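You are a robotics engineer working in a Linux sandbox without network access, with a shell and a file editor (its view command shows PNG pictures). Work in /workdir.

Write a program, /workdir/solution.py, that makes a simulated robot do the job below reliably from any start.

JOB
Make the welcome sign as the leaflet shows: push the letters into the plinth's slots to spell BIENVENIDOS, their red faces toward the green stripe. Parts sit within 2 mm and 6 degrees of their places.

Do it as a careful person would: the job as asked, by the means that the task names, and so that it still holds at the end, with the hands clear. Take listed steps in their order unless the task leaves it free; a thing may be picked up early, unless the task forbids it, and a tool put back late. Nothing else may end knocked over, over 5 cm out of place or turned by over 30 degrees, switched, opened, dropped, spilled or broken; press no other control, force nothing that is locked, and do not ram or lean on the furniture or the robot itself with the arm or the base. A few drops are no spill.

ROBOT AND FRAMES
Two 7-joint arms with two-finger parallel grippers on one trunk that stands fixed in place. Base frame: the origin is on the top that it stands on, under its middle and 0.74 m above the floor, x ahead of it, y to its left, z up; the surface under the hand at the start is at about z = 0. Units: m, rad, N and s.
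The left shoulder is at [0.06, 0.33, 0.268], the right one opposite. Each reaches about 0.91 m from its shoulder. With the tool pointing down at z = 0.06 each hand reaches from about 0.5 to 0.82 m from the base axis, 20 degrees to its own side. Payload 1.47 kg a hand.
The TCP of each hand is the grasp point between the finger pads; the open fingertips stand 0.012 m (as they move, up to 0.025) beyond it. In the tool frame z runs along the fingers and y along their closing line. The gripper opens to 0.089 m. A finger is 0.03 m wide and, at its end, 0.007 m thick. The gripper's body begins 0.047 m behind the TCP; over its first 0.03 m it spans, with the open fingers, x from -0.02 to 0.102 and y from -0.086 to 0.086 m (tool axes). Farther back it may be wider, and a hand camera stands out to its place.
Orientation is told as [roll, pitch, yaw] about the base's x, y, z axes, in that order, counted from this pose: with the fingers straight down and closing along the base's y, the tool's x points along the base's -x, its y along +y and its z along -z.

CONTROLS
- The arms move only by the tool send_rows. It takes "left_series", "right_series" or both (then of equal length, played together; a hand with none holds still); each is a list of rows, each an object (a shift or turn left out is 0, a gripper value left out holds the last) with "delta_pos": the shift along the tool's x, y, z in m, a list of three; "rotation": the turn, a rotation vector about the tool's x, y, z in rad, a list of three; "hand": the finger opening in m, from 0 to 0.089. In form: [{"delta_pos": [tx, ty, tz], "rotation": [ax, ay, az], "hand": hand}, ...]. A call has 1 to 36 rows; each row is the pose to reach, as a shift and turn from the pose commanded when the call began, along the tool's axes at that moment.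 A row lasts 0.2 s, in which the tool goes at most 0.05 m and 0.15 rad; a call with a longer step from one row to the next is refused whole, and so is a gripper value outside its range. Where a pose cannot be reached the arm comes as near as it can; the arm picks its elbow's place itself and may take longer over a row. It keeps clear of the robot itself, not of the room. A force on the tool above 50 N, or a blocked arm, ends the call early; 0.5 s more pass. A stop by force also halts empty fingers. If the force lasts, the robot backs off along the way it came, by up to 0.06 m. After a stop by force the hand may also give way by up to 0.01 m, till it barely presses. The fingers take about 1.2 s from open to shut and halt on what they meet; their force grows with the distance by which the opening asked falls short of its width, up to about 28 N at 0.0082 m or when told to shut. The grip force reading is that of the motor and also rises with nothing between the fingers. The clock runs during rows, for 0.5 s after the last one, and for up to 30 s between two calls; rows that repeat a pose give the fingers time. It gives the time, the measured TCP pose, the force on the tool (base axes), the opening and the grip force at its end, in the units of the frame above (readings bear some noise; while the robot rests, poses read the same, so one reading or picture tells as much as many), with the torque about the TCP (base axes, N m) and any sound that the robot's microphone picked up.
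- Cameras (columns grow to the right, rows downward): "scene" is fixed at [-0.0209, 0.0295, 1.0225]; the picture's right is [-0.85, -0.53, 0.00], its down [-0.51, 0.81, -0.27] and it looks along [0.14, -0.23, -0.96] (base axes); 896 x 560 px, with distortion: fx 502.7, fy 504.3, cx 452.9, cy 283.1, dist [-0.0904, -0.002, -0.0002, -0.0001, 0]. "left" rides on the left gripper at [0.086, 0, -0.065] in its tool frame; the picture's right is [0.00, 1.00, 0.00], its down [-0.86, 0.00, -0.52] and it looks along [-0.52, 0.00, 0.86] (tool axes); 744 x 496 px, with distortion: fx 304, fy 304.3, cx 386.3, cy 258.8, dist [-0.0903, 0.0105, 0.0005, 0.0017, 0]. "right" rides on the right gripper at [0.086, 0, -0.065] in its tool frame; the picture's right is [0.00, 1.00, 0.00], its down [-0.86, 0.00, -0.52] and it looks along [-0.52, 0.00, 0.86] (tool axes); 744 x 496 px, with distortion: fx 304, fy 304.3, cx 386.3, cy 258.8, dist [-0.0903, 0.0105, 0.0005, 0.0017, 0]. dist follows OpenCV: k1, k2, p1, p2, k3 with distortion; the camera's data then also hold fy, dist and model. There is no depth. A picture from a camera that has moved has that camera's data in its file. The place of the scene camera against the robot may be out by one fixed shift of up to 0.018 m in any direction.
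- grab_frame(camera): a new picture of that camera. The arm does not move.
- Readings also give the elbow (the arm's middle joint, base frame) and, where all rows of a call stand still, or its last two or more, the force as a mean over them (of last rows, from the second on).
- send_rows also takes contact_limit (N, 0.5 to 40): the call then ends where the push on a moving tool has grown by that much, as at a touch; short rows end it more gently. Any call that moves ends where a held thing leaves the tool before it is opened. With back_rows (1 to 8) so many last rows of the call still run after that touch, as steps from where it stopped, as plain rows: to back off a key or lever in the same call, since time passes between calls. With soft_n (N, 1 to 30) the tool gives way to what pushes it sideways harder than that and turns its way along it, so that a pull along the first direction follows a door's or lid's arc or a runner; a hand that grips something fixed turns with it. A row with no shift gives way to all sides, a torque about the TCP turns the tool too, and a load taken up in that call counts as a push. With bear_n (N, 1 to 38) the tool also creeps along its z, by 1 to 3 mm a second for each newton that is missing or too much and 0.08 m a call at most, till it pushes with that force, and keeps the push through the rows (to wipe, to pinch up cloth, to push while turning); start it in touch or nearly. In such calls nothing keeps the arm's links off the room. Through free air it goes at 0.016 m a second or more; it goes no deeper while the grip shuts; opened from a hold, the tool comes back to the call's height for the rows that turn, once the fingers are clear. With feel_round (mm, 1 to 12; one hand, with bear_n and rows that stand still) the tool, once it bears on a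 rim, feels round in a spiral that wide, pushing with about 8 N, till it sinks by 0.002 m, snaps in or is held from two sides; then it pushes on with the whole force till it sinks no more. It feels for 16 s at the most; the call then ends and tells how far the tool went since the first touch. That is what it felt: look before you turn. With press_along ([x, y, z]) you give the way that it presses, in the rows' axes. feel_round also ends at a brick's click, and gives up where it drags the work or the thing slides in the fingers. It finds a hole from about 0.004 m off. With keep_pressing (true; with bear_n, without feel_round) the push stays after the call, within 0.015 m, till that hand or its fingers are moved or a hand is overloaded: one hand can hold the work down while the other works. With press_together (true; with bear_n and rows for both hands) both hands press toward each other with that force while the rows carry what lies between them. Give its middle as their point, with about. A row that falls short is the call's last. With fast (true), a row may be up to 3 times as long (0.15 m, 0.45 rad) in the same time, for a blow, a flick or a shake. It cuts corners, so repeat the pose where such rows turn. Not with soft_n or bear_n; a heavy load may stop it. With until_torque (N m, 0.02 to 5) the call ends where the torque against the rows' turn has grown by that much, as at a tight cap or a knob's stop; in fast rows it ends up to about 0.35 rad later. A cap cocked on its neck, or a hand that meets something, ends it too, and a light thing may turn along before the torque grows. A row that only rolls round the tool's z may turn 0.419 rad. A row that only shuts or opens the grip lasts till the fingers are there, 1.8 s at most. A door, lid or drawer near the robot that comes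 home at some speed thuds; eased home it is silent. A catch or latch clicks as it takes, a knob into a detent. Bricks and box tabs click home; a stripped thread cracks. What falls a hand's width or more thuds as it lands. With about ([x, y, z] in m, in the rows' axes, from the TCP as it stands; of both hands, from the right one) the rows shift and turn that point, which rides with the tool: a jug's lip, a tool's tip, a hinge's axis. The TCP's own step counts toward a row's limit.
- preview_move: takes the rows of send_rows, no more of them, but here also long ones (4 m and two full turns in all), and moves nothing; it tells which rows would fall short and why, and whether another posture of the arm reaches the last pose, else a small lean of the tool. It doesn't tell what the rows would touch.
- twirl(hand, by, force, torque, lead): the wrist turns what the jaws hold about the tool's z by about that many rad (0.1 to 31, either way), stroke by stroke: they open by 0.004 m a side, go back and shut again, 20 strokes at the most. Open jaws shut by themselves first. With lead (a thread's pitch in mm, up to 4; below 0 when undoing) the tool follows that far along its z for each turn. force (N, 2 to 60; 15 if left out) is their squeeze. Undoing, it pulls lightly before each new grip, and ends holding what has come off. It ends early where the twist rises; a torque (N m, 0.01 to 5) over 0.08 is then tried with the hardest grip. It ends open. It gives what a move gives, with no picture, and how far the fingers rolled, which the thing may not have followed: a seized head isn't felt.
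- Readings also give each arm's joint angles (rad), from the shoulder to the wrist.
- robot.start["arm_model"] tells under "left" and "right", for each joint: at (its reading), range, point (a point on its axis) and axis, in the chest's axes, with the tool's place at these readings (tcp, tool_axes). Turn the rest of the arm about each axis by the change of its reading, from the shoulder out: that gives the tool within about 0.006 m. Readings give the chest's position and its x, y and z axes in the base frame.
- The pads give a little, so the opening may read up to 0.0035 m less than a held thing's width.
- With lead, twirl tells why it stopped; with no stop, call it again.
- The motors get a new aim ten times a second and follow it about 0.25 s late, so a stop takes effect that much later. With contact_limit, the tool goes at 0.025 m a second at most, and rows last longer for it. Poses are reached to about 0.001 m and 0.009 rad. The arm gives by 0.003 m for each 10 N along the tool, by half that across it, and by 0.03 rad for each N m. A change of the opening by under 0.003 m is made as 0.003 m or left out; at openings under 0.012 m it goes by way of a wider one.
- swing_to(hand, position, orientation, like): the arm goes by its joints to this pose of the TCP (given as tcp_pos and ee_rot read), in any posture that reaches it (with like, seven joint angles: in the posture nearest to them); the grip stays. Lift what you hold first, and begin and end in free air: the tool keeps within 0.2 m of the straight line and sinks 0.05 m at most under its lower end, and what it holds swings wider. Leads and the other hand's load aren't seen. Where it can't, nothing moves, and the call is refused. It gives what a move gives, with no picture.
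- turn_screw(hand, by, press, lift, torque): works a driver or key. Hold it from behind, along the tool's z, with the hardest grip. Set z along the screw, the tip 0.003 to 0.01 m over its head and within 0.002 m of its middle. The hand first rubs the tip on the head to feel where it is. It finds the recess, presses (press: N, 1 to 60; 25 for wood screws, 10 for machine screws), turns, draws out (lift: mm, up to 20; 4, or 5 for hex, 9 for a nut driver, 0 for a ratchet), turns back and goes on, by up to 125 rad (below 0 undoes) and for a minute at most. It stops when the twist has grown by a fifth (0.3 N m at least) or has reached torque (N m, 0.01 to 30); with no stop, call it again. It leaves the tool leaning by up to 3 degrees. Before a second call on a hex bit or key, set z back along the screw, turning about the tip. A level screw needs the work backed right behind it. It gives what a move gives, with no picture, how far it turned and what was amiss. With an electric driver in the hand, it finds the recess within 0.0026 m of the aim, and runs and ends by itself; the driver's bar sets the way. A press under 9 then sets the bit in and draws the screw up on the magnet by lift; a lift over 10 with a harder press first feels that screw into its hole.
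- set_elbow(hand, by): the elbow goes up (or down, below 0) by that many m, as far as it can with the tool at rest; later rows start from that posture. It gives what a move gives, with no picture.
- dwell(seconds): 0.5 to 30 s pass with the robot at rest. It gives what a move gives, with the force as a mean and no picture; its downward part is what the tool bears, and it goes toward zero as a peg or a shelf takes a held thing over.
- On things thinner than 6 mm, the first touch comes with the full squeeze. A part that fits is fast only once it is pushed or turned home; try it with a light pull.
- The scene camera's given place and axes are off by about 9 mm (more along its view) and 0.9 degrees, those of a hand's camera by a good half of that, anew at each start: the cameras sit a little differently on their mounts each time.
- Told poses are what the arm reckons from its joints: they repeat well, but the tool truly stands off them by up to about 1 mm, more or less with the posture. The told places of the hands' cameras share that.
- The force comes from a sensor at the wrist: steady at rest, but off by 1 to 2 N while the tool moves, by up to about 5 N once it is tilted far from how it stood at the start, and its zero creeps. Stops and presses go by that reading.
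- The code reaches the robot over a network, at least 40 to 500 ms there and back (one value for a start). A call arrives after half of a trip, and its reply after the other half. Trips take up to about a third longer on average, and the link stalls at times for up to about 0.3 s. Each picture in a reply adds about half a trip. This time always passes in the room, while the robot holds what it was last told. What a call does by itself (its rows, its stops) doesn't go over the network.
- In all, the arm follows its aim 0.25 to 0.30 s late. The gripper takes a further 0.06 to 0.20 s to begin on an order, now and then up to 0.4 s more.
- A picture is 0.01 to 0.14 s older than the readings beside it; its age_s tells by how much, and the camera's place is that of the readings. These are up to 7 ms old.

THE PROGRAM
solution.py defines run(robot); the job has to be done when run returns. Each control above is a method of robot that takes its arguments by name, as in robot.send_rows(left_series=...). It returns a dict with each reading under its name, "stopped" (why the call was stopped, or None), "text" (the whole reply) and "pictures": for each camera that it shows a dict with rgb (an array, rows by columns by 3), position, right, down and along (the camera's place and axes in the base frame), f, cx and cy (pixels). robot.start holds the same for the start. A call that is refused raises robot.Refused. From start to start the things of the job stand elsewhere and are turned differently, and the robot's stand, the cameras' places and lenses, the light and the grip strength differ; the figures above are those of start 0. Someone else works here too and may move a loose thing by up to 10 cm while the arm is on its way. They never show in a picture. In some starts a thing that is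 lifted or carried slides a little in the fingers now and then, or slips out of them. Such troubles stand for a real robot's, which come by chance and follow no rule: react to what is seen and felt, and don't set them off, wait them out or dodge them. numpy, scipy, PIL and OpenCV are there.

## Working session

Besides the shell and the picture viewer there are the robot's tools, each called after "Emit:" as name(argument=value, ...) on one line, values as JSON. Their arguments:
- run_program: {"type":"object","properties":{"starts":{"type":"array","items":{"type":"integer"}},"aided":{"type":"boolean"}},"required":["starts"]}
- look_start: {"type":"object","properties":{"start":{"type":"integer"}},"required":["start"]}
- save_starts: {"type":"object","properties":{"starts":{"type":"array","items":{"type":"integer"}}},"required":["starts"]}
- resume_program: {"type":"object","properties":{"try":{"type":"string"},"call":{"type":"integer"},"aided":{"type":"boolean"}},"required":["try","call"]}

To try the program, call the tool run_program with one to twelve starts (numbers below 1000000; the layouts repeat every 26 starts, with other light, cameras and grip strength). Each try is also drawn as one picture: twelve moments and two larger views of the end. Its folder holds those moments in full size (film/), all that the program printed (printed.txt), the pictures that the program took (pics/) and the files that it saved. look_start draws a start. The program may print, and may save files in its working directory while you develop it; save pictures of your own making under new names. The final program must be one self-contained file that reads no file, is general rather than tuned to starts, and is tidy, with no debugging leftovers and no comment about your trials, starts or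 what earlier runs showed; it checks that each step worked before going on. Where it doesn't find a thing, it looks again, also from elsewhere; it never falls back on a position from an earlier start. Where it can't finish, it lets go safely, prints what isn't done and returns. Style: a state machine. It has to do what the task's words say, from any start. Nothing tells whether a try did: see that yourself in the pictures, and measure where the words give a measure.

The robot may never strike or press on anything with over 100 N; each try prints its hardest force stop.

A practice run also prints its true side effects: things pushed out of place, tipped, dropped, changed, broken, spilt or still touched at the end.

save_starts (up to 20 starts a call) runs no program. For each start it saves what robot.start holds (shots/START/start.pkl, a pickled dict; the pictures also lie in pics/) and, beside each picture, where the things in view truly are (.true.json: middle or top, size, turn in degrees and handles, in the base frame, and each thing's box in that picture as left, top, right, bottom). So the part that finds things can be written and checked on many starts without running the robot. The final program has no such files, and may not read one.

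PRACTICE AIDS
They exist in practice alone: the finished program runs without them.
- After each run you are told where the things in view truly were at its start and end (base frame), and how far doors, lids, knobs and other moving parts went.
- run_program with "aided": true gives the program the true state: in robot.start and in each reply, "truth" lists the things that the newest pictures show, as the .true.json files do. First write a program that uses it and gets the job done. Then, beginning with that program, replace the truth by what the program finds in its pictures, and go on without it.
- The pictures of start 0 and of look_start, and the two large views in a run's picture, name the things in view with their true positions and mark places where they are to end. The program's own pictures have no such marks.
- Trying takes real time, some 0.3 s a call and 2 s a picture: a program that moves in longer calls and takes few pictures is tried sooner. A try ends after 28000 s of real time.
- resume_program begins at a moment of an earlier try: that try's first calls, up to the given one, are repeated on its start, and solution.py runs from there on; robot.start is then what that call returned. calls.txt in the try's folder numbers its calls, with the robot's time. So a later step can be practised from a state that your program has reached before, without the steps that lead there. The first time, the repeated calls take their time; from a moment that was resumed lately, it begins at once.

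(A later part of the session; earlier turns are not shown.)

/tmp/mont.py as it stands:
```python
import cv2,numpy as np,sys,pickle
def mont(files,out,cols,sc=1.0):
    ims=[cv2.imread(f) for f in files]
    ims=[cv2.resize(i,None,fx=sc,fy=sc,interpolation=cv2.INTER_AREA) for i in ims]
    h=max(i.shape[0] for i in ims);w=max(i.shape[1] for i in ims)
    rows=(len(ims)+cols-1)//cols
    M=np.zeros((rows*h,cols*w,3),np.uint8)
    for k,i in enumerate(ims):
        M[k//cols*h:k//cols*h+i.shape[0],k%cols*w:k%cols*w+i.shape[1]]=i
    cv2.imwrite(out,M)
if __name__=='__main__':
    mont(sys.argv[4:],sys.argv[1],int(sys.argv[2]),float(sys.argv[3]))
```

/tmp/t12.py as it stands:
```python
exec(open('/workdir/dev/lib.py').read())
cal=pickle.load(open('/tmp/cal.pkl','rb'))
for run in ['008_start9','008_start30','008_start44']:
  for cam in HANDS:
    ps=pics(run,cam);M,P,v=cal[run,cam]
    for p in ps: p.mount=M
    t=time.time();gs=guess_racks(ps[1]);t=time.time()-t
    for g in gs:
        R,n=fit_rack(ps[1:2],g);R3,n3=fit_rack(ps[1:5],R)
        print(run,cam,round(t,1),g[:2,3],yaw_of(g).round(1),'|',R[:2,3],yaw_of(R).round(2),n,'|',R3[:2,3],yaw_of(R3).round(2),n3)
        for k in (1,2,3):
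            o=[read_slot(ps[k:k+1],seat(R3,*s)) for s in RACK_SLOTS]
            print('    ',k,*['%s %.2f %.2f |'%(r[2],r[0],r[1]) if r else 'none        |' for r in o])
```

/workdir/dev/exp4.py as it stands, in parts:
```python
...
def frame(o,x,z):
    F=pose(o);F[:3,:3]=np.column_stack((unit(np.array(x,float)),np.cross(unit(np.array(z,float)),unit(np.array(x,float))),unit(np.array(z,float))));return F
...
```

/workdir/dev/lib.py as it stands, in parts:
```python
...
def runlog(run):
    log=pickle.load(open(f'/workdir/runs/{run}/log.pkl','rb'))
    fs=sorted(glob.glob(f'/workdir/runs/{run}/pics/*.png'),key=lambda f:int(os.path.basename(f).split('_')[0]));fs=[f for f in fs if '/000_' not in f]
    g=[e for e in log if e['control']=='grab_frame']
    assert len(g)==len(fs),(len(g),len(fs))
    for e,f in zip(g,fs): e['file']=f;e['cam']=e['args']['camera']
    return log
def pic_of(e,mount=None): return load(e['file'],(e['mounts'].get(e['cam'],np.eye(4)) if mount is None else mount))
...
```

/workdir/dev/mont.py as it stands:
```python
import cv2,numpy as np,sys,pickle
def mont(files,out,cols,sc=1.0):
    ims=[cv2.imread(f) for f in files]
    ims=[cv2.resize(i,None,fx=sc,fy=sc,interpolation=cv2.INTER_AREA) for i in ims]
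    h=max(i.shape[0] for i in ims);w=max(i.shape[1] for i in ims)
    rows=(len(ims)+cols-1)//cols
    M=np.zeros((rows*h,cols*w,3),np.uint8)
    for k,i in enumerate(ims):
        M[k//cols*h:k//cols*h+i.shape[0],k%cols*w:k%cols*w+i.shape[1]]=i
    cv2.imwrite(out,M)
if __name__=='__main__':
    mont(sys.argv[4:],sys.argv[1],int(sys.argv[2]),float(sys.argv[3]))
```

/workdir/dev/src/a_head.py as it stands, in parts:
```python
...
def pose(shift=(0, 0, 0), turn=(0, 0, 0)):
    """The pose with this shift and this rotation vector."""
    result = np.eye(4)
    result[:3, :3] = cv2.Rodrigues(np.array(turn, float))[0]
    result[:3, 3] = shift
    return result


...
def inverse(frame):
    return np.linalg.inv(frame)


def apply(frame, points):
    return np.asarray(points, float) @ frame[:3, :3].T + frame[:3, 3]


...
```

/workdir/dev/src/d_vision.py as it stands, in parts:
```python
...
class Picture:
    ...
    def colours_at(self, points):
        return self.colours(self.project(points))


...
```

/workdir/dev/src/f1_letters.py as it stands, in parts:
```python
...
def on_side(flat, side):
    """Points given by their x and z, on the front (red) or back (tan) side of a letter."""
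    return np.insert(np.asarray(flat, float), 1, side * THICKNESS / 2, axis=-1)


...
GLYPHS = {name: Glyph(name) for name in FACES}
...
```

```bash
cd /workdir; for r in 9 30 44; do ls runs/008_start$r/pics/*.png | xargs -n1 basename | tr '\n' ' '; echo; done; python3 - <<'E'
import glob,sys
sys.path.append('dev')
from mont import mont
fs=[]
for r in (9,30,44):
    R=sorted(glob.glob(f'runs/008_start{r}/pics/*_right.png'))
    fs+=R[1:4]
mont(fs,'/tmp/m1.png',3,0.7)
E
```

```text
000_left.png 000_right.png 000_scene.png 007_left.png 010_right.png 012_left.png 014_left.png 017_left.png 019_right.png 021_right.png 023_right.png 033_left.png 035_left.png 039_left.png 043_left.png 046_left.png 048_left.png 053_right.png 056_right.png 060_right.png 062_right.png 064_right.png 068_right.png 
000_left.png 000_right.png 000_scene.png 007_left.png 009_right.png 011_left.png 014_left.png 016_left.png 018_right.png 020_right.png 023_right.png 032_left.png 035_left.png 039_left.png 042_left.png 045_left.png 047_left.png 056_right.png 059_right.png 062_right.png 064_right.png 
000_left.png 000_right.png 000_scene.png 007_left.png 009_right.png 012_left.png 014_left.png 016_left.png 019_right.png 021_right.png 023_right.png 033_left.png 037_left.png 039_left.png 043_left.png 047_left.png 049_left.png 054_right.png 057_right.png 062_right.png 064_right.png 066_right.png 070_right.png 
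```

View /tmp/m1.png

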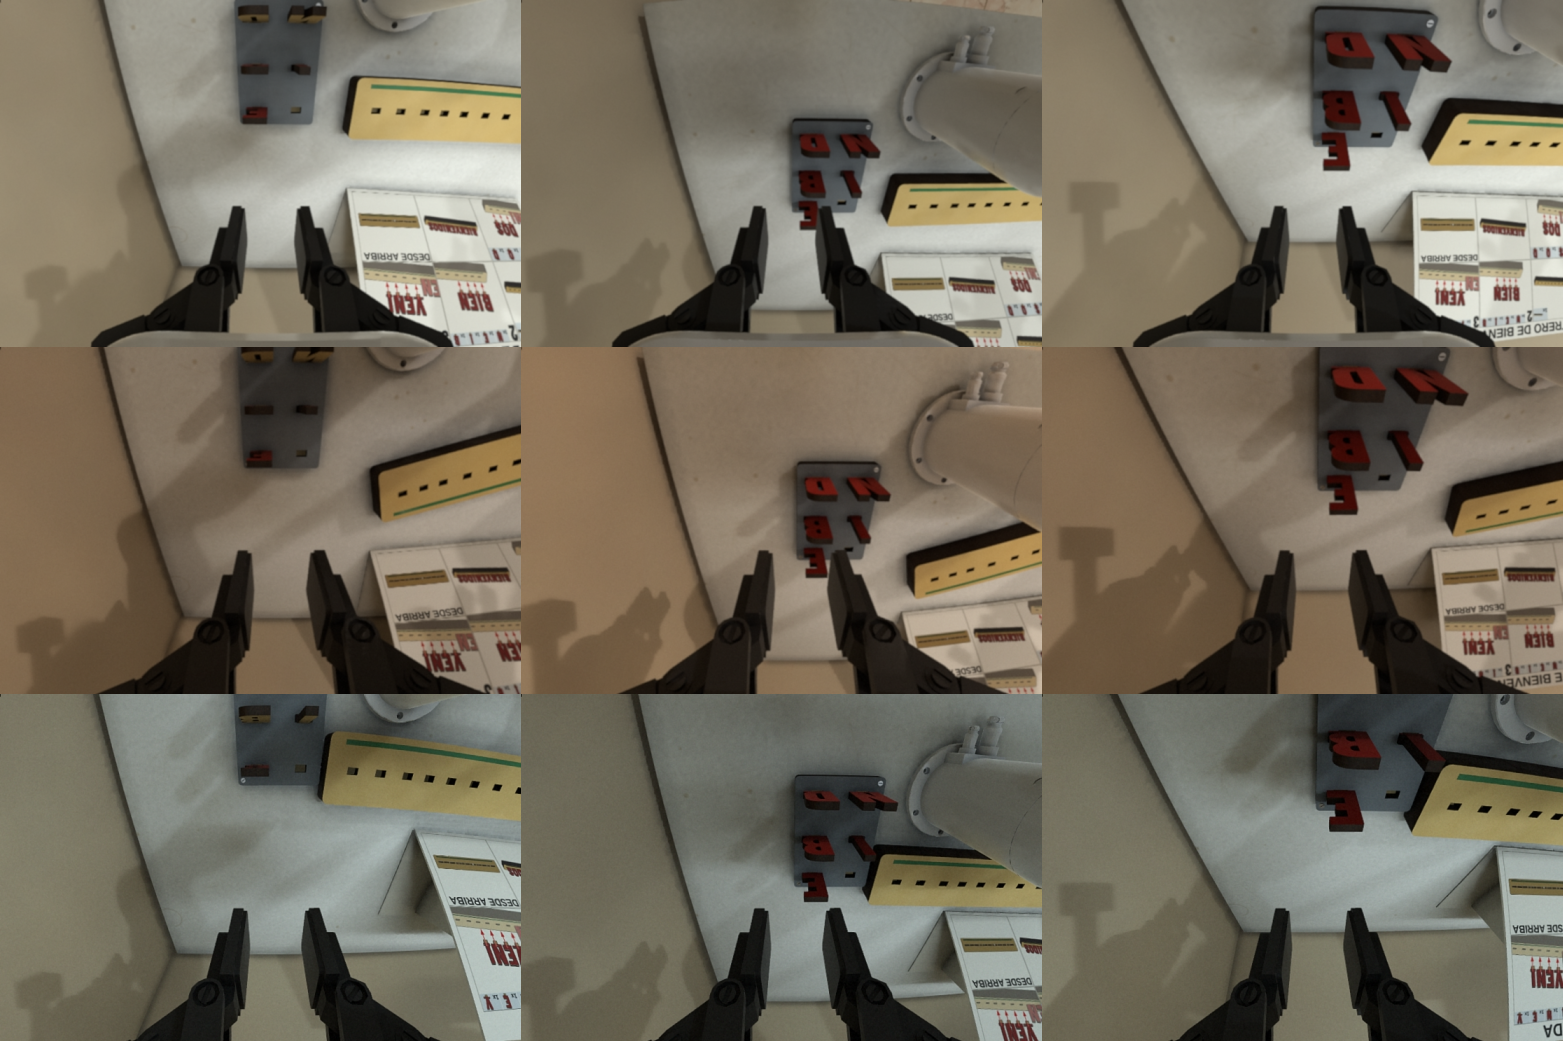

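```bash
cd /workdir; grep -n "pic" runs/013_start0/printed.txt | head -70; grep -n "pic" runs/010_start9/printed.txt | head -40
```

```text
6:   #6 pic left
8:   #8 pic left
10:   #10 pic left
12:   #12 pic left
18:   #17 pic right
20:   #19 pic right
24:   #23 pic right
36:   #33 pic right ('b', [0.175, -0.52, 0.163], 0, [0.127, 0.2])
39:   #36 pic right ('b', [0.26, -0.018, 0.237], 45, [0.208, 0.267])
43:   #40 pic left
45:   #42 pic left ('b', [0.26, -0.018, 0.237], 45, [0.208, 0.266])
47:   #44 pic left
48:   #45 pic right ('b', [0.26, -0.018, 0.237], 45, [0.208, 0.266])
50:   #47 pic left
51:   #48 pic right ('b', [0.26, -0.018, 0.237], 45, [0.208, 0.266])
53:   #50 pic left
54:   #51 pic right ('b', [0.26, -0.018, 0.237], 45, [0.208, 0.266])
56:   #53 pic left ('b', [0.26, -0.018, 0.237], 45, [0.208, 0.266])
57:   #54 pic right ('b', [0.26, -0.018, 0.237], 45, [0.208, 0.266])
59:   #56 pic left ('b', [0.26, -0.018, 0.237], 45, [0.208, 0.266])
60:   #57 pic right ('b', [0.26, -0.018, 0.237], 45, [0.208, 0.266])
62:   #59 pic left ('b', [0.26, -0.018, 0.237], 45, [0.208, 0.266])
63:   #60 pic right ('b', [0.26, -0.018, 0.237], 45, [0.208, 0.266])
69:   #66 pic right ('b', [0.175, -0.521, 0.043], 0, [0.007, 0.08])
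82:   #78 pic right ('i', [0.175, -0.46, 0.163], 0, [0.127, 0.2])
85:   #81 pic right ('i', [0.26, -0.017, 0.237], 45, [0.208, 0.266])
89:   #85 pic left
91:   #87 pic left ('i', [0.26, -0.017, 0.237], 45, [0.208, 0.266])
100:   #96 pic right ('i', [0.175, -0.46, 0.043], 0, [0.007, 0.08])
113:   #108 pic right ('e', [0.235, -0.52, 0.163], 0, [0.127, 0.2])
116:   #111 pic right ('e', [0.26, -0.017, 0.237], 45, [0.208, 0.266])
120:   #115 pic left
122:   #117 pic left ('e', [0.26, -0.017, 0.237], 45, [0.208, 0.266])
129:   #124 pic right ('e', [0.235, -0.52, 0.043], 0, [0.007, 0.08])
142:   #136 pic right ('d', [0.115, -0.52, 0.163], 0, [0.127, 0.2])
145:   #139 pic right ('d', [0.259, -0.017, 0.237], 45, [0.208, 0.266])
149:   #143 pic left
151:   #145 pic left ('d', [0.26, -0.017, 0.237], 45, [0.208, 0.266])
157:   #151 pic right ('d', [0.115, -0.521, 0.043], 0, [0.007, 0.08])
171:   #164 pic left ('n', [0.175, 0.15, 0.163], 0, [0.127, 0.2])
173:   #166 pic left ('n', [0.26, 0.017, 0.238], 45, [0.209, 0.267])
178:   #171 pic right
180:   #173 pic right ('n', [0.26, 0.017, 0.238], 45, [0.209, 0.267])
186:   #179 pic left ('n', [0.175, 0.15, 0.043], 0, [0.007, 0.08])
205:   #197 pic left ('v', [0.116, 0.21, 0.164], 0, [0.127, 0.2])
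207:   #199 pic left ('v', [0.261, 0.018, 0.237], 45, [0.208, 0.266])
211:   #203 pic right
213:   #205 pic right ('v', [0.261, 0.018, 0.237], 45, [0.208, 0.266])
219:   #211 pic left ('v', [0.115, 0.209, 0.043], 0, [0.007, 0.08])
232:   #223 pic left ('o', [0.235, 0.21, 0.163], 0, [0.127, 0.2])
234:   #225 pic left ('o', [0.261, 0.017, 0.237], 45, [0.208, 0.266])
239:   #230 pic right
241:   #232 pic right ('o', [0.261, 0.017, 0.237], 45, [0.208, 0.266])
247:   #238 pic left ('o', [0.235, 0.21, 0.043], 0, [0.007, 0.08])
260:   #250 pic left ('s', [0.115, 0.15, 0.164], 0, [0.127, 0.2])
262:   #252 pic left ('s', [0.261, 0.017, 0.237], 45, [0.208, 0.266])
267:   #257 pic right
269:   #259 pic right ('s', [0.261, 0.017, 0.237], 45, [0.208, 0.266])
275:   #265 pic left ('s', [0.116, 0.15, 0.043], 0, [0.007, 0.08])
6:   #6 pic left
10:   #10 pic right
15:   #15 pic right
17:   #17 pic right
19:   #19 pic right
24:   #22 pic right
28:   #26 pic right
31:   #29 pic right
34:   #32 pic right
38:   #34 pic right
44:   #40 pic right
48:   #44 pic right
53:   #48 pic right
57:   #52 pic right
60:   #55 pic right
63:   #58 pic right
67:   #60 pic right
73:   #66 pic right
77:   #70 pic right
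82:   #74 pic right
86:   #78 pic right
89:   #81 pic right
92:   #84 pic right
96:   #86 pic right
99:   #89 pic right
103:   #93 pic right
108:   #97 pic right
112:   #101 pic right
115:   #104 pic right
118:   #107 pic right
122:   #109 pic right
125:   #112 pic right
129:   #116 pic right
131:   #118 pic right
```

```bash
cd /workdir; cat > /tmp/t20.py <<'E'
exec(open('/workdir/dev/lib.py').read())
log=runlog('013_start0')
ims=[]
names=iter('BIEDNVOS');prev=None
for e in log:
    if e['control']!='grab_frame':continue
    h=e['cam']
    if 0.008<e['gaps'][h]<0.011:
        T=e['tools'][h]
        if T[2,2]<-0.99:
            p=pic_of(e)
            im=cv2.resize(p.raw[200:470,326:446,::-1],None,fx=1.6,fy=1.6,interpolation=cv2.INTER_CUBIC)
            im=(255*(im/255.)**0.6).astype(np.uint8)
            ims.append(im)
print(len(ims))
cv2.imwrite('/tmp/m1.png',np.vstack([np.hstack(ims[0::2]),np.hstack(ims[1::2])]))
E
python3 /tmp/t20.py
```

```text
16
```

View /tmp/m1.png

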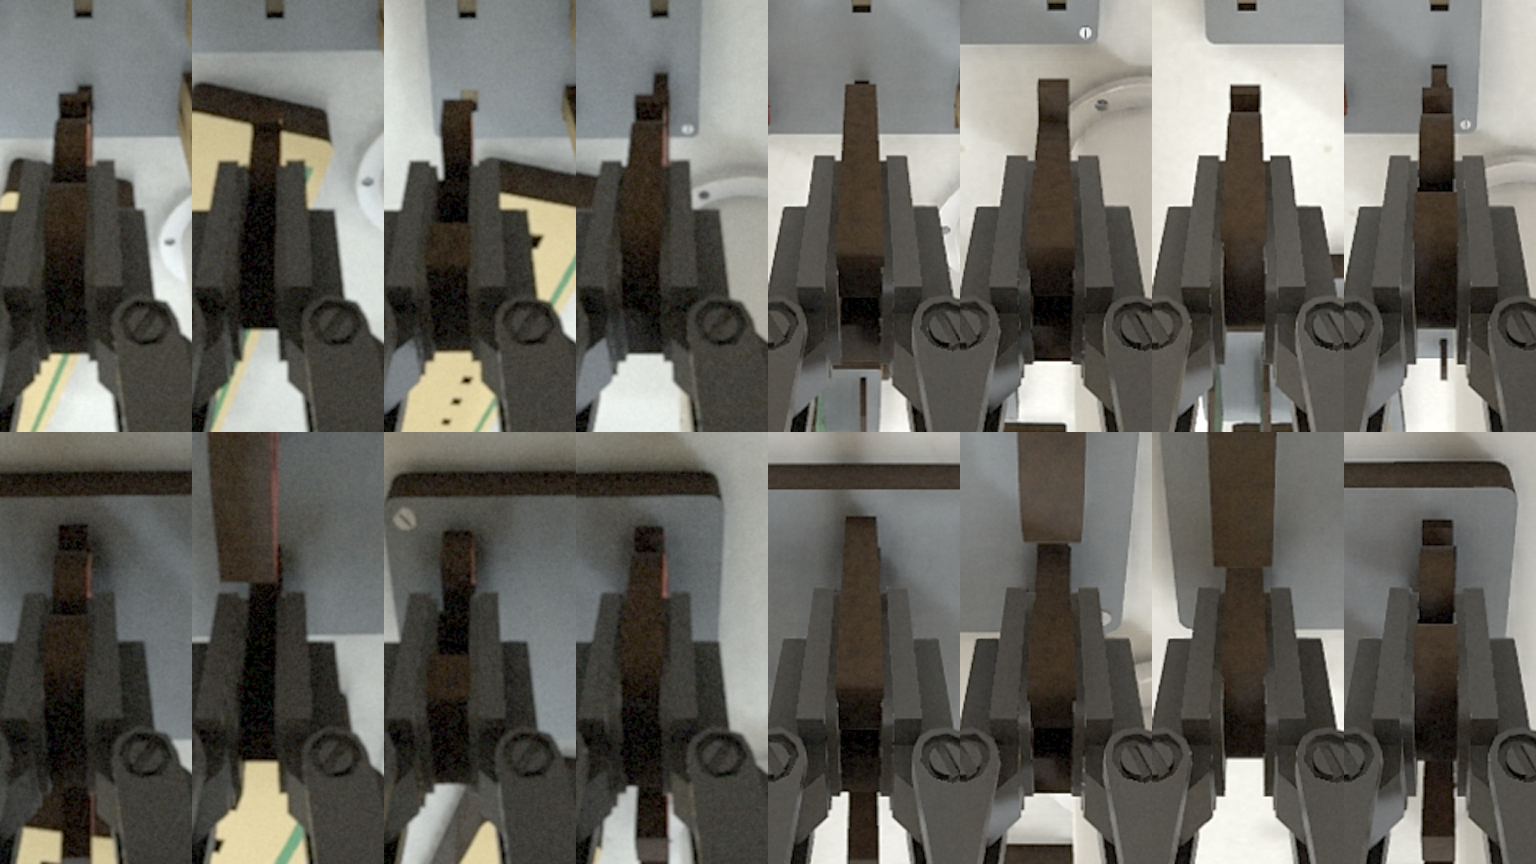

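```bash
cd /workdir; sed -n 25,37p runs/013_start0/printed.txt; sed -n 62,82p runs/013_start0/printed.txt; sed -n 160,172p runs/013_start0/printed.txt;  sed -n 181,200p runs/013_start0/printed.txt; cat dev/exp3.py
```

```text
mount [ 0.007  -0.0016 -0.01   -0.0028  0.0023  0.0036] [ 0.2455 -0.1805  0.0378]
   #24 35.5 swing l [280.1 199.7 299.9] [0.2 0.0 -0.2] F[0.2, 0.0, -0.1] g29.6 q[-0.8,-1.2,0.7,2.4,0.7,1.8,2.8]  
B
   #25 36.3 send_ r [222.3 -74.2 219.6] [-0.2 -0.1 -179.9] F[-0.5, -0.2, -0.3] g29.6   
   #26 38.5 swing r [193.4 -260.9 210.8] [0.0 0.1 167.0] F[-0.2, 0.0, -0.3] g29.6 q[0.3,-1.3,0.1,2.9,0.1,1.5,0.5]  
   #27 40.3 swing r [174.9 -519.5 189.7] [-0.1 -0.1 90.0] F[-0.6, 0.4, 0.4] g29.6 q[0.0,-1.4,-0.8,2.8,-0.8,1.6,1.4]  
   #28 41.7 send_ r [174.9 -519.4 100.0] [-0.1 0.0 90.0] F[0.1, -0.4, 0.1] g29.6   
   #29 43.6 send_ r [175.1 -519.4 70.1] [-0.1 0.0 90.0] F[-0.1, -0.4, 0.2] g29.6  cont=8 
   #30 45.0 send_ r [175.1 -519.4 70.1] [-0.1 0.1 90.0] F[-0.1, -0.1, 0.0] g8.8   
   #31 46.6 send_ r [174.9 -520.1 90.5] [-0.1 0.1 90.0] F[-0.4, -0.4, 0.1] g8.8   
   #32 48.0 send_ r [175.0 -519.6 190.6] [0.0 0.1 90.1] F[0.0, -0.2, -0.2] g8.8   
   #33 pic right ('b', [0.175, -0.52, 0.163], 0, [0.127, 0.2])
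   #34 52.0 swing r [341.8 -133.1 201.2] [7.0 1.0 -43.2] F[-0.2, -0.8, -0.1] g8.8 q[1.9,-1.1,-1.0,2.5,-1.0,1.4,-1.0]  
   #59 pic left ('b', [0.26, -0.018, 0.237], 45, [0.208, 0.266])
   #60 pic right ('b', [0.26, -0.018, 0.237], 45, [0.208, 0.266])
   #61 70.6 send_ l [259.7 81.5 322.7] [0.1 -45.0 -90.0] F[0.1, 0.1, 0.6] g59.5   
   #62 74.9 swing r [174.9 -520.1 190.3] [0.0 0.2 89.9] F[-0.1, -0.1, -0.3] g8.8 q[0.0,-1.4,-0.8,2.8,-0.8,1.6,1.4]  
   #63 75.7 send_ r [175.2 -520.2 190.4] [0.0 0.2 90.0] F[-0.1, 0.2, -0.5] g8.8   
   #64 77.1 send_ r [174.7 -519.7 87.9] [0.0 0.2 90.0] F[0.0, -0.4, -0.3] g8.8   
   #65 79.7 send_ r [174.9 -520.0 70.0] [0.0 0.2 90.0] F[-0.4, 0.1, 3.3] g8.8  cont=4 
   #66 pic right ('b', [0.175, -0.521, 0.043], 0, [0.007, 0.08])
   #67 81.3 send_ r [174.9 -520.1 69.0] [0.0 0.2 90.0] F[0.0, -0.1, 0.5] g29.6   
   #68 83.0 send_ r [175.2 -520.1 190.3] [0.0 0.3 90.0] F[-0.5, -1.0, -0.1] g29.6   
   #69 85.0 swing l [251.5 56.0 207.0] [0.0 0.0 -70.4] F[-0.1, 0.1, 0.5] g59.5 q[-0.4,-1.1,1.0,2.4,0.9,1.5,2.1]  
   #70 86.7 swing l [279.7 200.7 299.9] [0.0 -0.1 0.2] F[0.1, 0.0, 0.1] g59.5 q[-0.7,-1.2,0.7,2.4,0.6,1.8,2.9]  
I
   #71 87.5 send_ r [175.3 -520.1 189.9] [0.0 0.2 90.0] F[-0.6, -0.7, -0.2] g29.6   
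   #72 88.7 swing r [175.1 -460.1 190.2] [-0.1 0.3 90.0] F[-0.6, 0.2, -0.1] g29.6 q[0.2,-1.6,-0.7,2.9,-0.7,1.8,1.6]  
   #73 90.2 send_ r [175.1 -460.4 99.7] [0.1 0.0 90.0] F[0.1, 0.1, 0.2] g29.6   
   #74 92.0 send_ r [174.8 -460.2 70.4] [0.0 0.2 90.0] F[-0.1, 0.2, -0.3] g29.6  cont=8 
   #75 93.8 send_ r [174.8 -460.1 70.3] [0.0 0.2 90.0] F[0.1, 0.0, -0.3] g8.8   
   #76 95.4 send_ r [175.1 -459.8 90.1] [0.0 0.2 90.0] F[0.0, -0.1, -0.5] g8.8   
   #77 96.9 send_ r [174.9 -459.6 190.3] [0.0 0.2 90.0] F[-0.2, -0.1, -0.1] g8.8   
   #78 pic right ('i', [0.175, -0.46, 0.163], 0, [0.127, 0.2])
   #154 206.3 swing r [150.6 -459.9 202.5] [-0.2 1.7 50.0] F[-0.4, -0.3, -0.2] g30.4 q[-0.4,-1.4,-0.4,2.9,-0.4,1.6,1.8]  
   #155 208.3 swing r [279.8 -199.8 300.4] [-0.2 0.1 0.0] F[0.0, -0.6, 0.0] g30.4 q[-0.7,-1.2,0.7,2.4,0.6,1.8,2.9]  
N
   #156 209.8 send_ l [259.7 81.1 323.0] [0.1 -44.9 -90.0] F[-0.2, -0.1, 0.1] g29.6   
   #157 212.3 swing l [149.9 189.0 200.5] [1.9 -4.6 167.6] F[0.5, 0.4, 0.1] g29.6 q[0.7,-1.2,0.2,2.9,0.2,1.5,0.5]  
   #158 214.7 swing l [175.3 150.0 190.3] [0.1 -0.2 90.0] F[0.2, 0.3, 0.2] g29.6 q[2.1,-1.4,-0.8,2.8,-0.8,1.7,0.2]  
   #159 216.3 send_ l [174.1 150.2 100.1] [0.1 -0.2 90.1] F[0.2, 0.0, 0.3] g29.6   
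   #160 218.1 send_ l [174.7 150.1 70.2] [0.1 -0.2 90.1] F[0.4, 0.2, 0.1] g29.6  cont=8 
   #161 219.8 send_ l [174.7 150.2 70.2] [0.1 -0.1 90.1] F[0.5, 0.3, 0.1] g8.8   
   #162 221.3 send_ l [175.0 149.9 90.1] [0.1 -0.1 90.1] F[0.2, 0.0, 0.1] g8.8   
   #163 222.8 send_ l [174.7 150.0 190.0] [0.1 -0.2 90.1] F[0.4, 0.1, -0.1] g8.8   
   #164 pic left ('n', [0.175, 0.15, 0.163], 0, [0.127, 0.2])
   #165 225.2 swing l [259.6 36.3 256.2] [45.1 0.1 -180.0] F[-0.1, 0.1, -0.2] g8.8 q[1.7,-1.3,-1.0,2.9,-0.8,0.6,1.3]  
   #174 234.2 send_ r [260.3 -80.6 323.5] [-0.1 -45.3 90.1] F[0.0, -1.0, 0.5] g60.3   
   #175 236.3 swing l [173.7 150.2 189.4] [0.0 -0.5 89.9] F[0.0, -0.2, 0.4] g8.8 q[2.0,-1.3,-0.7,2.8,-0.7,1.6,0.2]  
   #176 237.1 send_ l [175.4 149.7 189.5] [-0.3 0.0 90.0] F[0.4, 0.0, 0.0] g8.8   
   #177 238.7 send_ l [174.6 150.4 87.9] [-0.3 -0.1 90.0] F[0.3, 0.2, -0.3] g8.8   
   #178 241.6 send_ l [175.3 149.6 70.2] [-0.3 -0.1 90.0] F[0.4, 0.1, 0.4] g8.8  cont=4 the force on the tool changed by as much as was asked
   #179 pic left ('n', [0.175, 0.15, 0.043], 0, [0.007, 0.08])
   #180 242.9 send_ l [175.3 149.6 70.2] [-0.3 -0.1 90.0] F[0.5, -0.1, 0.2] g29.6   
   #181 244.4 send_ l [175.2 150.5 189.7] [0.1 0.3 89.9] F[0.7, 0.2, -0.3] g29.6   
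   #182 246.3 swing r [243.4 -94.6 201.3] [0.1 0.1 73.0] F[0.2, -0.3, -0.1] g60.3 q[-0.3,-1.2,1.0,2.6,0.8,1.5,2.0]  
   #183 248.0 swing r [279.8 -200.4 300.4] [0.2 0.0 0.0] F[0.0, -0.1, 0.3] g60.3 q[-0.8,-1.2,0.7,2.4,0.7,1.8,2.8]  
V
   #184 248.9 send_ l [175.2 150.6 189.7] [0.1 0.2 89.9] F[0.5, 0.1, -0.3] g29.6   
   #185 251.5 swing l [273.9 -57.5 201.2] [45.0 27.8 145.7] F[0.0, 0.1, 0.6] g29.6 q[2.0,-0.6,-1.1,2.7,0.7,0.2,-0.6]  
   !! swing_to was refused: it found no way there; nothing moved
   #187 253.8 swing l [297.6 21.4 203.1] [10.3 43.6 130.2] F[0.2, 0.1, 0.6] g29.6 q[2.0,-0.7,-0.7,2.7,1.8,-0.5,-1.8]  
   !! swing_to was refused: it found no way there; nothing moved
   #189 255.4 swing l [228.2 109.6 179.2] [-6.2 24.9 111.7] F[0.2, -0.1, 0.6] g29.6 q[2.0,-0.7,-0.6,2.7,2.3,-0.8,-2.3]  
   !! swing_to was refused: it found no way there; nothing moved
   #191 257.4 send_ l [115.6 210.0 189.8] [-0.1 0.2 90.0] F[0.4, 0.0, 0.2] g29.6   
   #192 258.8 send_ l [114.8 210.7 100.2] [0.0 -0.1 90.0] F[0.7, 0.1, 0.5] g29.6   
GRASP=pose((0,0,0.056))@np.diag([1,-1,-1,1.])
PARK=np.array([-2.3,-0.1,0,2.0,0,1.25,0.8])
def best(A,hover,low):
    q,c=A.cell.space.working_postures(A.hand,hover,low,A.other.joints)
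    return A.ranked(q,c)[0]
def _run(robot):
    c=Cell(robot);L,R=c.arms['left'],c.arms['right']
    L.grip(0.03);R.grip(0.03)
    t=L.tool;L.go(raised(t,max(0,0.36-t[2,3])));L.go(down(0.3,0.05,0.33,0))
    L.travel_to(down(0.2,0.1,0.28,0));p1=L.look()
    L.travel(PARK)
    R.travel_to(down(0.25,-0.5,0.28,0));p2=R.look()
    P=guess_plinth([p1]);x,y=P[:2,3]
    c.space.easel_foot=max(apply(P,[(a,b,0) for a in(-.2225,.2225) for b in (-.045,.045)])[:,0])
    ps=[p2]
    for v in [(x+0.03,y+0.1,0.22,0),(x,y+0.1,0.2,90),(x-0.02,y+0.1,0.22,180)]:
        R.travel_to(down(*v));ps.append(R.look())
    R.mount,P,ag,v=calibrate(ps,guess_plinth(ps[1:2]),0);print('mount',v[4:10],P[:3,3])
    for k,(name,xy,off,tilt) in enumerate([('B',(.175,-.52),(0,0),0),('I',(.175,-.46),(0.0007,0),0),('E',(.235,-.52),(0,0.0008),0),('N',(.115,-.46),(0.002,0),5),('D',(.115,-.52),(0,0),-10)]):
        print(name)
        g=pose((*xy,0.019),(0,0,-np.pi/2))@GRASP;h=raised(g,0.11)
        R.travel(best(R,h,g))
        R.go(raised(g,0.03));R.go(g,step=0.01,contact_limit=8);R.grip(0.0)
        R.go(raised(g,0.02),step=0.005);R.go(h);R.look()
        k=[0,1,2,4,6][k]
        s=P@pose((SLOT_X[k],0,0.001))@GRASP;h=raised(s,0.09)
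        R.travel(best(R,h,s));p=R.look()
        P2,ag=fit_plinth(p,P,k);print('plinth',(inverse(P)@P2)[:3,3]*1000,turn_of(inverse(P)@P2),len(ag));P=pose((*P2[:2,3],0.038),(0,0,np.arctan2(P2[1,0],P2[0,0])))
        s=P@pose((SLOT_X[k]+off[0],off[1],0.001),(0,np.radians(tilt),0))@pose((0,0,0))@GRASP
        s=P@pose((SLOT_X[k]+off[0],off[1],-0.012),(0,np.radians(tilt),0))@pose((0,0,0.013))@GRASP
        print('target',s[:3,3])
        R.go(raised(s,0.02));R.look()
        R.go(raised(s,-0.002),step=0.002,contact_limit=5)
        if R.tool[2,3]>s[2,3]+0.0108: R.send([{}]*4,bear_n=12,feel_round=5)
        else: R.send([{}]*8,bear_n=10,soft_n=1)
        R.look()
        R.send([{}]*8,bear_n=12,soft_n=1)
        R.look()
        R.aim=R.tool
        R.go(raised(R.tool,0.0005));R.look()
        R.grip(0.03);R.look();R.go(raised(s,0.04));R.look()
        if k in (0,2):
            R.grip(0.0);R.go(raised(s,0.01),step=0.002,contact_limit=4)
            for f in (10,20,30,38): R.send([{}]*8,bear_n=f)
            R.aim=R.tool;R.go(raised(s,0.04));R.look();R.grip(0.03);R.go(s);R.grip(0);R.go(raised(s,0.004),step=0.001,contact_limit=3);R.look();R.go(s,step=0.001,contact_limit=5);R.grip(0.03)
        R.go(raised(s,0.1));R.look()
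    R.travel_to(down(x-0.06,y+0.1,0.2,0,-20));R.look()
```

```bash
cd /workdir; cat >> dev/src/f1_letters.py <<'E'
def bearings(eye, flat):
    """The angles under which a camera beside a letter, in the letter's plane, sees these points of it."""
    return np.arctan2(eye[1] - flat[..., 1], eye[0] - flat[..., 0])


def outline_bearings(picture, place, glyph):
    """The two bearings between which a held letter shows dark; NaN where the background is too dark to tell."""
    eye = apply(inverse(place), picture.frame[:3, 3])[::2]
    corners = bearings(eye, glyph.rim)
    found = []
    for sense in (-1, 1):
        corner = np.argmax(sense * corners)
        reach = np.linalg.norm(glyph.rim[corner] - eye)
        scan = corners[corner] + sense * np.arange(-0.016, 0.012, 0.0001) / reach
        flat = eye - reach * np.column_stack((np.cos(scan), np.sin(scan)))
        light = np.mean([picture.colours_at(apply(place, on_side(flat, side)))[:, :2].mean(axis=1)
                         for side in (-0.3, 0, 0.3)], axis=0)
        lit = np.flatnonzero(np.minimum(light[:-12], light[12:]) > 0.33)
        if not len(lit) or lit[0] < 20:
            found.append(np.nan)
            continue
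        edge = slice(lit[0] - 14, lit[0] + 13)
        level = (light[edge][0] + light[edge][-1]) / 2
        found.append(np.interp(level, np.maximum.accumulate(light[edge]), scan[edge]))
    return np.array(found)


E
cat > /tmp/t21.py <<'E'
exec(open('/workdir/dev/lib.py').read())
for run,gz,names in (('013_start0',0.0505+0.0005,None),('010_start9',0.056,None),('011_start20',0.056,None),('012_start0',0.051,None)):
  try: log=runlog(run)
  except Exception as ex: print(run,ex);continue
  G=pose((0,0,gz))@np.diag([1,-1,-1,1.])
  print(run)
  for e in log:
    if e['control']!='grab_frame':continue
    h=e['cam']
    if 0.008<e['gaps'][h]<0.011:
        T=e['tools'][h];p=pic_of(e)
        near=[t for t in e['reply'].get('truth',[]) if 'letter' in t['name'] and np.linalg.norm(np.array(t['centre'])-apply(T,(0,0,0.032)))<0.025]
        if not near or T[2,3]<0.1: continue
        t=near[0];g=GLYPHS[t['name'].split()[2].upper()]
        place=T@inverse(G)
        eye=apply(inverse(place),p.frame[:3,3])[::2];c=bearings(eye,g.rim)
        m=outline_bearings(p,place,g)
        print(e['n'],h,g.name,((m-[c.min(),c.max()])*[117,135]).round(2),'true',(apply(inverse(place),t['centre'])*1000).round(1),t['tilt'])
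E
python3 /tmp/t21.py
```

```text
013_start0
33 right B [1.18 3.35] true [ 0.3 -0.  23.4] 0
36 right B [0.4  0.13] true [-0.4  0.6 24.1] 45
45 right B [0.37 0.14] true [ 0.   0.4 24.2] 45
48 right B [0.3 0.1] true [ 0.   0.4 24.2] 45
51 right B [0.37 0.14] true [ 0.   0.4 24.2] 45
54 right B [0.37 0.16] true [ 0.   0.4 24.2] 45
57 right B [0.37 0.14] true [ 0.   0.4 24.2] 45
60 right B [0.37  nan] true [ 0.   0.4 24.2] 45
78 right I [0.81 3.  ] true [ 0.3  0.1 23.7] 0
81 right I [ 0.38 -0.89] true [-0.5  0.3 24. ] 45
108 right E [0.35 0.11] true [-0.1  0.3 24. ] 0
111 right E [ 0.23 -0.43] true [-0.   0.4 24.2] 45
136 right D [0.75 6.29] true [ 0.1 -0.6 24.3] 0
139 right D [ 0.06 -0.4 ] true [ 0.1  0.1 24.3] 45
164 left N [-1.84  5.53] true [ 0.1  0.4 24. ] 0
166 left N [-0.33 -0.43] true [ 0.4 -0.7 24.5] 45
197 left V [0.38 0.77] true [ 0.2  0.5 24.7] 0
199 left V [0.16 0.52] true [ 0.7  0.5 25. ] 45
223 left O [-0.29  0.8 ] true [ 0.   0.1 23.8] 0
225 left O [0.63 0.46] true [ 0.8 -0.4 23.8] 45
250 left S [0.38 7.05] true [ 0.1  0.4 24.7] 0
252 left S [-0.23  0.19] true [ 0.9  0.5 24.2] 45
010_start9
29 right B [0.69 0.43] true [ 0.1  0.2 24.1] 0
32 right B [3.65 2.98] true [-0.1 -0.4 20.7] 3
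34 right B [3.09 2.97] true [ 0.3 -0.7 20.8] 3
55 right I [ 0.64 -0.68] true [-0.2  0.5 23.7] 0
58 right I [-0.22  6.18] true [-0.9 -0.7 24.8] 0
60 right I [ nan 2.13] true [-1.2 -0.5 24.4] 0
81 right E [0.73 0.12] true [-0.2 -0.4 24.7] 0
84 right E [0.43 7.75] true [-0.4 -0.9 24.1] 0
86 right E [ nan 0.97] true [-0.1 -0.7 23.9] 0
104 right N [0.87 0.43] true [ 0.2 -0.  24.4] 0
107 right N [-1.88  4.07] true [-1.7 -0.5 22.1] 2
109 right N [ nan 0.11] true [-1.8  0.1 22.7] 2
011_start20
27 right B [0.09 0.59] true [ 1.1 -0.2 24.1] 1
29 right B [-0.   0.5] true [ 0.4 -0.  25.1] 0
31 right B [0.29 0.65] true [ 0.7  0.4 24.6] 0
69 right I [2.77 0.95] true [ 0.9  0.3 21.8] 0
012_start0
35 right B [1.02 3.46] true [ 0.5  0.2 24. ] 0
48 right I [1.11 3.28] true [ 0.2  0.1 24.9] 0
59 right E [0.96 0.57] true [ 0.1  0.3 23.7] 0
72 right D [0.97 6.57] true [ 0.1  0.2 24.6] 0
```

```bash
cd /workdir; cat > /tmp/t22.py <<'E'
exec(open('/workdir/dev/lib.py').read())
import matplotlib
E
python3 /tmp/t22.py; cat > /tmp/t22.py <<'E'
exec(open('/workdir/dev/lib.py').read())
for run,gz,names in (('013_start0',0.0505+0.0005,None),('010_start9',0.056,None),('011_start20',0.056,None)):
  log=runlog(run)
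  G=pose((0,0,gz))@np.diag([1,-1,-1,1.])
  print(run)
  for e in log:
    if e['control']!='grab_frame':continue
    h=e['cam']
    if 0.008<e['gaps'][h]<0.011:
        T=e['tools'][h];p=pic_of(e)
        near=[t for t in e['reply'].get('truth',[]) if 'letter' in t['name'] and np.linalg.norm(np.array(t['centre'])-apply(T,(0,0,0.032)))<0.025]
        if not near or T[2,3]<0.1 or 44<e['n']<61 and run[:3]=='013': continue
        t=near[0];g=GLYPHS[t['name'].split()[2].upper()]
        place=T@inverse(G)
        eye=apply(inverse(place),p.frame[:3,3])[::2];c=bearings(eye,g.rim)
        scan=np.linspace(c.min()+0.035,c.max()-0.035,200);reach=0.125
        flat = eye - reach * np.column_stack((np.cos(scan), np.sin(scan)))
        col=p.colours_at(apply(place,on_side(flat,0)))
        out=[p.colours_at(apply(place,on_side(eye-reach*np.array([[np.cos(a),np.sin(a)]]),0)))[0].round(2) for a in (c.min()-0.03,c.max()+0.04)]
        print(e['n'],h,g.name,np.percentile(col,97,axis=0).round(2),*out)
E
python3 /tmp/t22.py
```

```text
013_start0
33 right B [0.11 0.08 0.06] [1.01 0.94 0.85] [0.39 0.41 0.44]
36 right B [0.19 0.14 0.11] [0.56 0.54 0.54] [1.03 1.03 1.03]
78 right I [0.08 0.05 0.04] [0.92 0.93 0.94] [0.44 0.44 0.43]
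81 right I [0.16 0.12 0.09] [1.04 1.04 1.02] [1.04 1.04 1.04]
108 right E [0.11 0.08 0.05] [1.08 0.94 0.64] [0.49 0.52 0.54]
111 right E [0.17 0.13 0.1 ] [1.07 1.07 1.07] [1.06 1.05 1.05]
136 right D [0.11 0.08 0.05] [1.05 1.07 1.09] [0.37 0.4  0.43]
139 right D [0.18 0.14 0.11] [1.06 1.04 1.05] [1.05 1.05 1.05]
164 left N [0.14 0.11 0.08] [0.33 0.34 0.36] [0.32 0.32 0.33]
166 left N [0.19 0.18 0.19] [0.77 0.69 0.59] [0.96 0.95 0.94]
197 left V [0.14 0.11 0.08] [1.1  1.1  1.12] [0.64 0.63 0.59]
199 left V [0.19 0.18 0.19] [0.77 0.7  0.58] [0.93 0.93 0.92]
223 left O [0.15 0.11 0.09] [0.37 0.39 0.42] [0.94 0.94 0.95]
225 left O [0.19 0.18 0.18] [0.76 0.69 0.58] [0.96 0.96 0.95]
250 left S [0.14 0.11 0.08] [0.42 0.45 0.48] [0.13 0.11 0.09]
252 left S [0.18 0.17 0.18] [0.76 0.69 0.59] [0.93 0.94 0.93]
010_start9
29 right B [0.08 0.06 0.04] [0.86 0.88 0.89] [0.37 0.39 0.4 ]
32 right B [0.14 0.1  0.07] [1.05 1.05 1.06] [0.73 0.61 0.4 ]
34 right B [0.13 0.09 0.07] [0.43 0.46 0.5 ] [0.46 0.38 0.24]
55 right I [0.08 0.05 0.03] [0.85 0.85 0.86] [0.75 0.75 0.74]
58 right I [0.09 0.06 0.03] [1.01 1.01 1.02] [0.23 0.2  0.12]
60 right I [0.09 0.06 0.04] [0.11 0.09 0.07] [0.51 0.42 0.26]
81 right E [0.09 0.05 0.03] [1.14 1.   0.68] [0.49 0.52 0.54]
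84 right E [0.11 0.07 0.05] [1.02 1.03 1.03] [0.04 0.02 0.01]
86 right E [0.11 0.08 0.05] [0.2 0.2 0.2] [0.5  0.41 0.26]
104 right N [0.1  0.06 0.03] [0.98 0.98 0.99] [0.6  0.6  0.58]
107 right N [0.11 0.08 0.05] [0.2  0.17 0.15] [0.42 0.34 0.22]
109 right N [0.1  0.07 0.04] [0.08 0.06 0.04] [0.52 0.43 0.27]
011_start20
27 right B [0.11 0.07 0.05] [0.92 0.92 0.93] [0.39 0.4  0.42]
29 right B [0.13 0.1  0.07] [0.96 0.96 0.96] [0.85 0.73 0.48]
31 right B [0.13 0.1  0.06] [0.41 0.42 0.45] [0.58 0.47 0.29]
69 right I [0.11 0.07 0.04] [0.89 0.88 0.87] [0.64 0.64 0.62]Traceback (most recent call last):
  File "/tmp/t22.py", line 2, in <module>
    import matplotlib
ModuleNotFoundError: No module named 'matplotlib'
```

```bash
cd /workdir; sed -i 's/guess_racks(ps\[1\])/guess_racks(ps[2])/; s/fit_rack(ps\[1:2\],g)/fit_rack(ps[2:3],g)/; s/fit_rack(ps\[1:5\],R)/fit_rack(ps[2:4],R)/; s/for k in (1,2,3)/for k in (2,3)/' /tmp/t12.py; python3 /tmp/t12.py
```

```text
008_start9 left 1.3 [0.176 0.182] 90.0 | [0.1748 0.1804] 89.85 105 | [0.1753 0.1802] 89.84 168
     2 E 0.93 0.22 | N 0.89 0.23 | S 0.82 0.03 | O 0.92 0.03 | I 0.97 0.49 | V 0.90 0.24 |
     3 E 0.95 0.24 | N 0.93 0.29 | S 0.90 0.11 | O 0.95 0.03 | I 0.96 0.50 | V 0.95 0.29 |
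008_start9 right 1.0 [ 0.174 -0.49 ] 90.0 | [ 0.1742 -0.4899] 90.0 66 | [ 0.175  -0.4903] 90.0 112
     2 E 0.79 0.18 | B 0.89 0.07 | D 0.95 0.05 | B 0.00 0.00 | I 0.94 0.48 | N 0.85 0.16 |
     3 E 0.88 0.28 | B 0.91 0.05 | D 0.94 0.04 | B 0.00 0.00 | I 0.94 0.49 | N 0.86 0.22 |
008_start30 left 1.2 [0.174 0.18 ] 90.0 | [0.1755 0.18  ] 90.11 64 | [0.1754 0.18  ] 90.03 109
     2 E 0.93 0.22 | N 0.90 0.26 | S 0.84 0.02 | O 0.77 0.02 | I 0.97 0.50 | V 0.89 0.22 |
     3 E 0.94 0.22 | N 0.94 0.30 | S 0.89 0.11 | O 0.96 0.03 | I 0.96 0.49 | V 0.94 0.29 |
008_start30 right 1.0 [ 0.174 -0.49 ] 90.0 | [ 0.1737 -0.4908] 90.0 56 | [ 0.1744 -0.4907] 89.99 96
     2 E 0.92 0.26 | B 0.91 0.07 | D 0.91 0.04 | B 0.00 0.00 | I 0.95 0.47 | N 0.85 0.15 |
     3 E 0.91 0.21 | B 0.93 0.07 | D 0.91 0.05 | B 0.00 0.00 | I 0.96 0.50 | N 0.83 0.19 |
008_start44 left 1.2 [0.124 0.18 ] 90.0 | [0.1247 0.1795] 90.07 68 | [0.1246 0.1798] 90.08 100
     2 E 0.89 0.22 | N 0.89 0.20 | none        | O 0.91 0.02 | I 0.93 0.46 | none        |
     3 E 0.93 0.22 | N 0.89 0.29 | none        | O 0.95 0.04 | I 0.98 0.47 | none        |
008_start44 right 1.0 [ 0.126 -0.488] 90.0 | [ 0.1258 -0.4905] 90.04 42 | [ 0.1262 -0.4906] 90.02 78
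     2 E 0.91 0.22 | B 0.89 0.06 | D 0.88 0.04 | B 0.00 0.00 | I 0.94 0.48 | N 0.83 0.13 |
     3 E 0.94 0.22 | B 0.89 0.06 | none        | B 0.00 0.00 | I 0.93 0.45 | none        |
```

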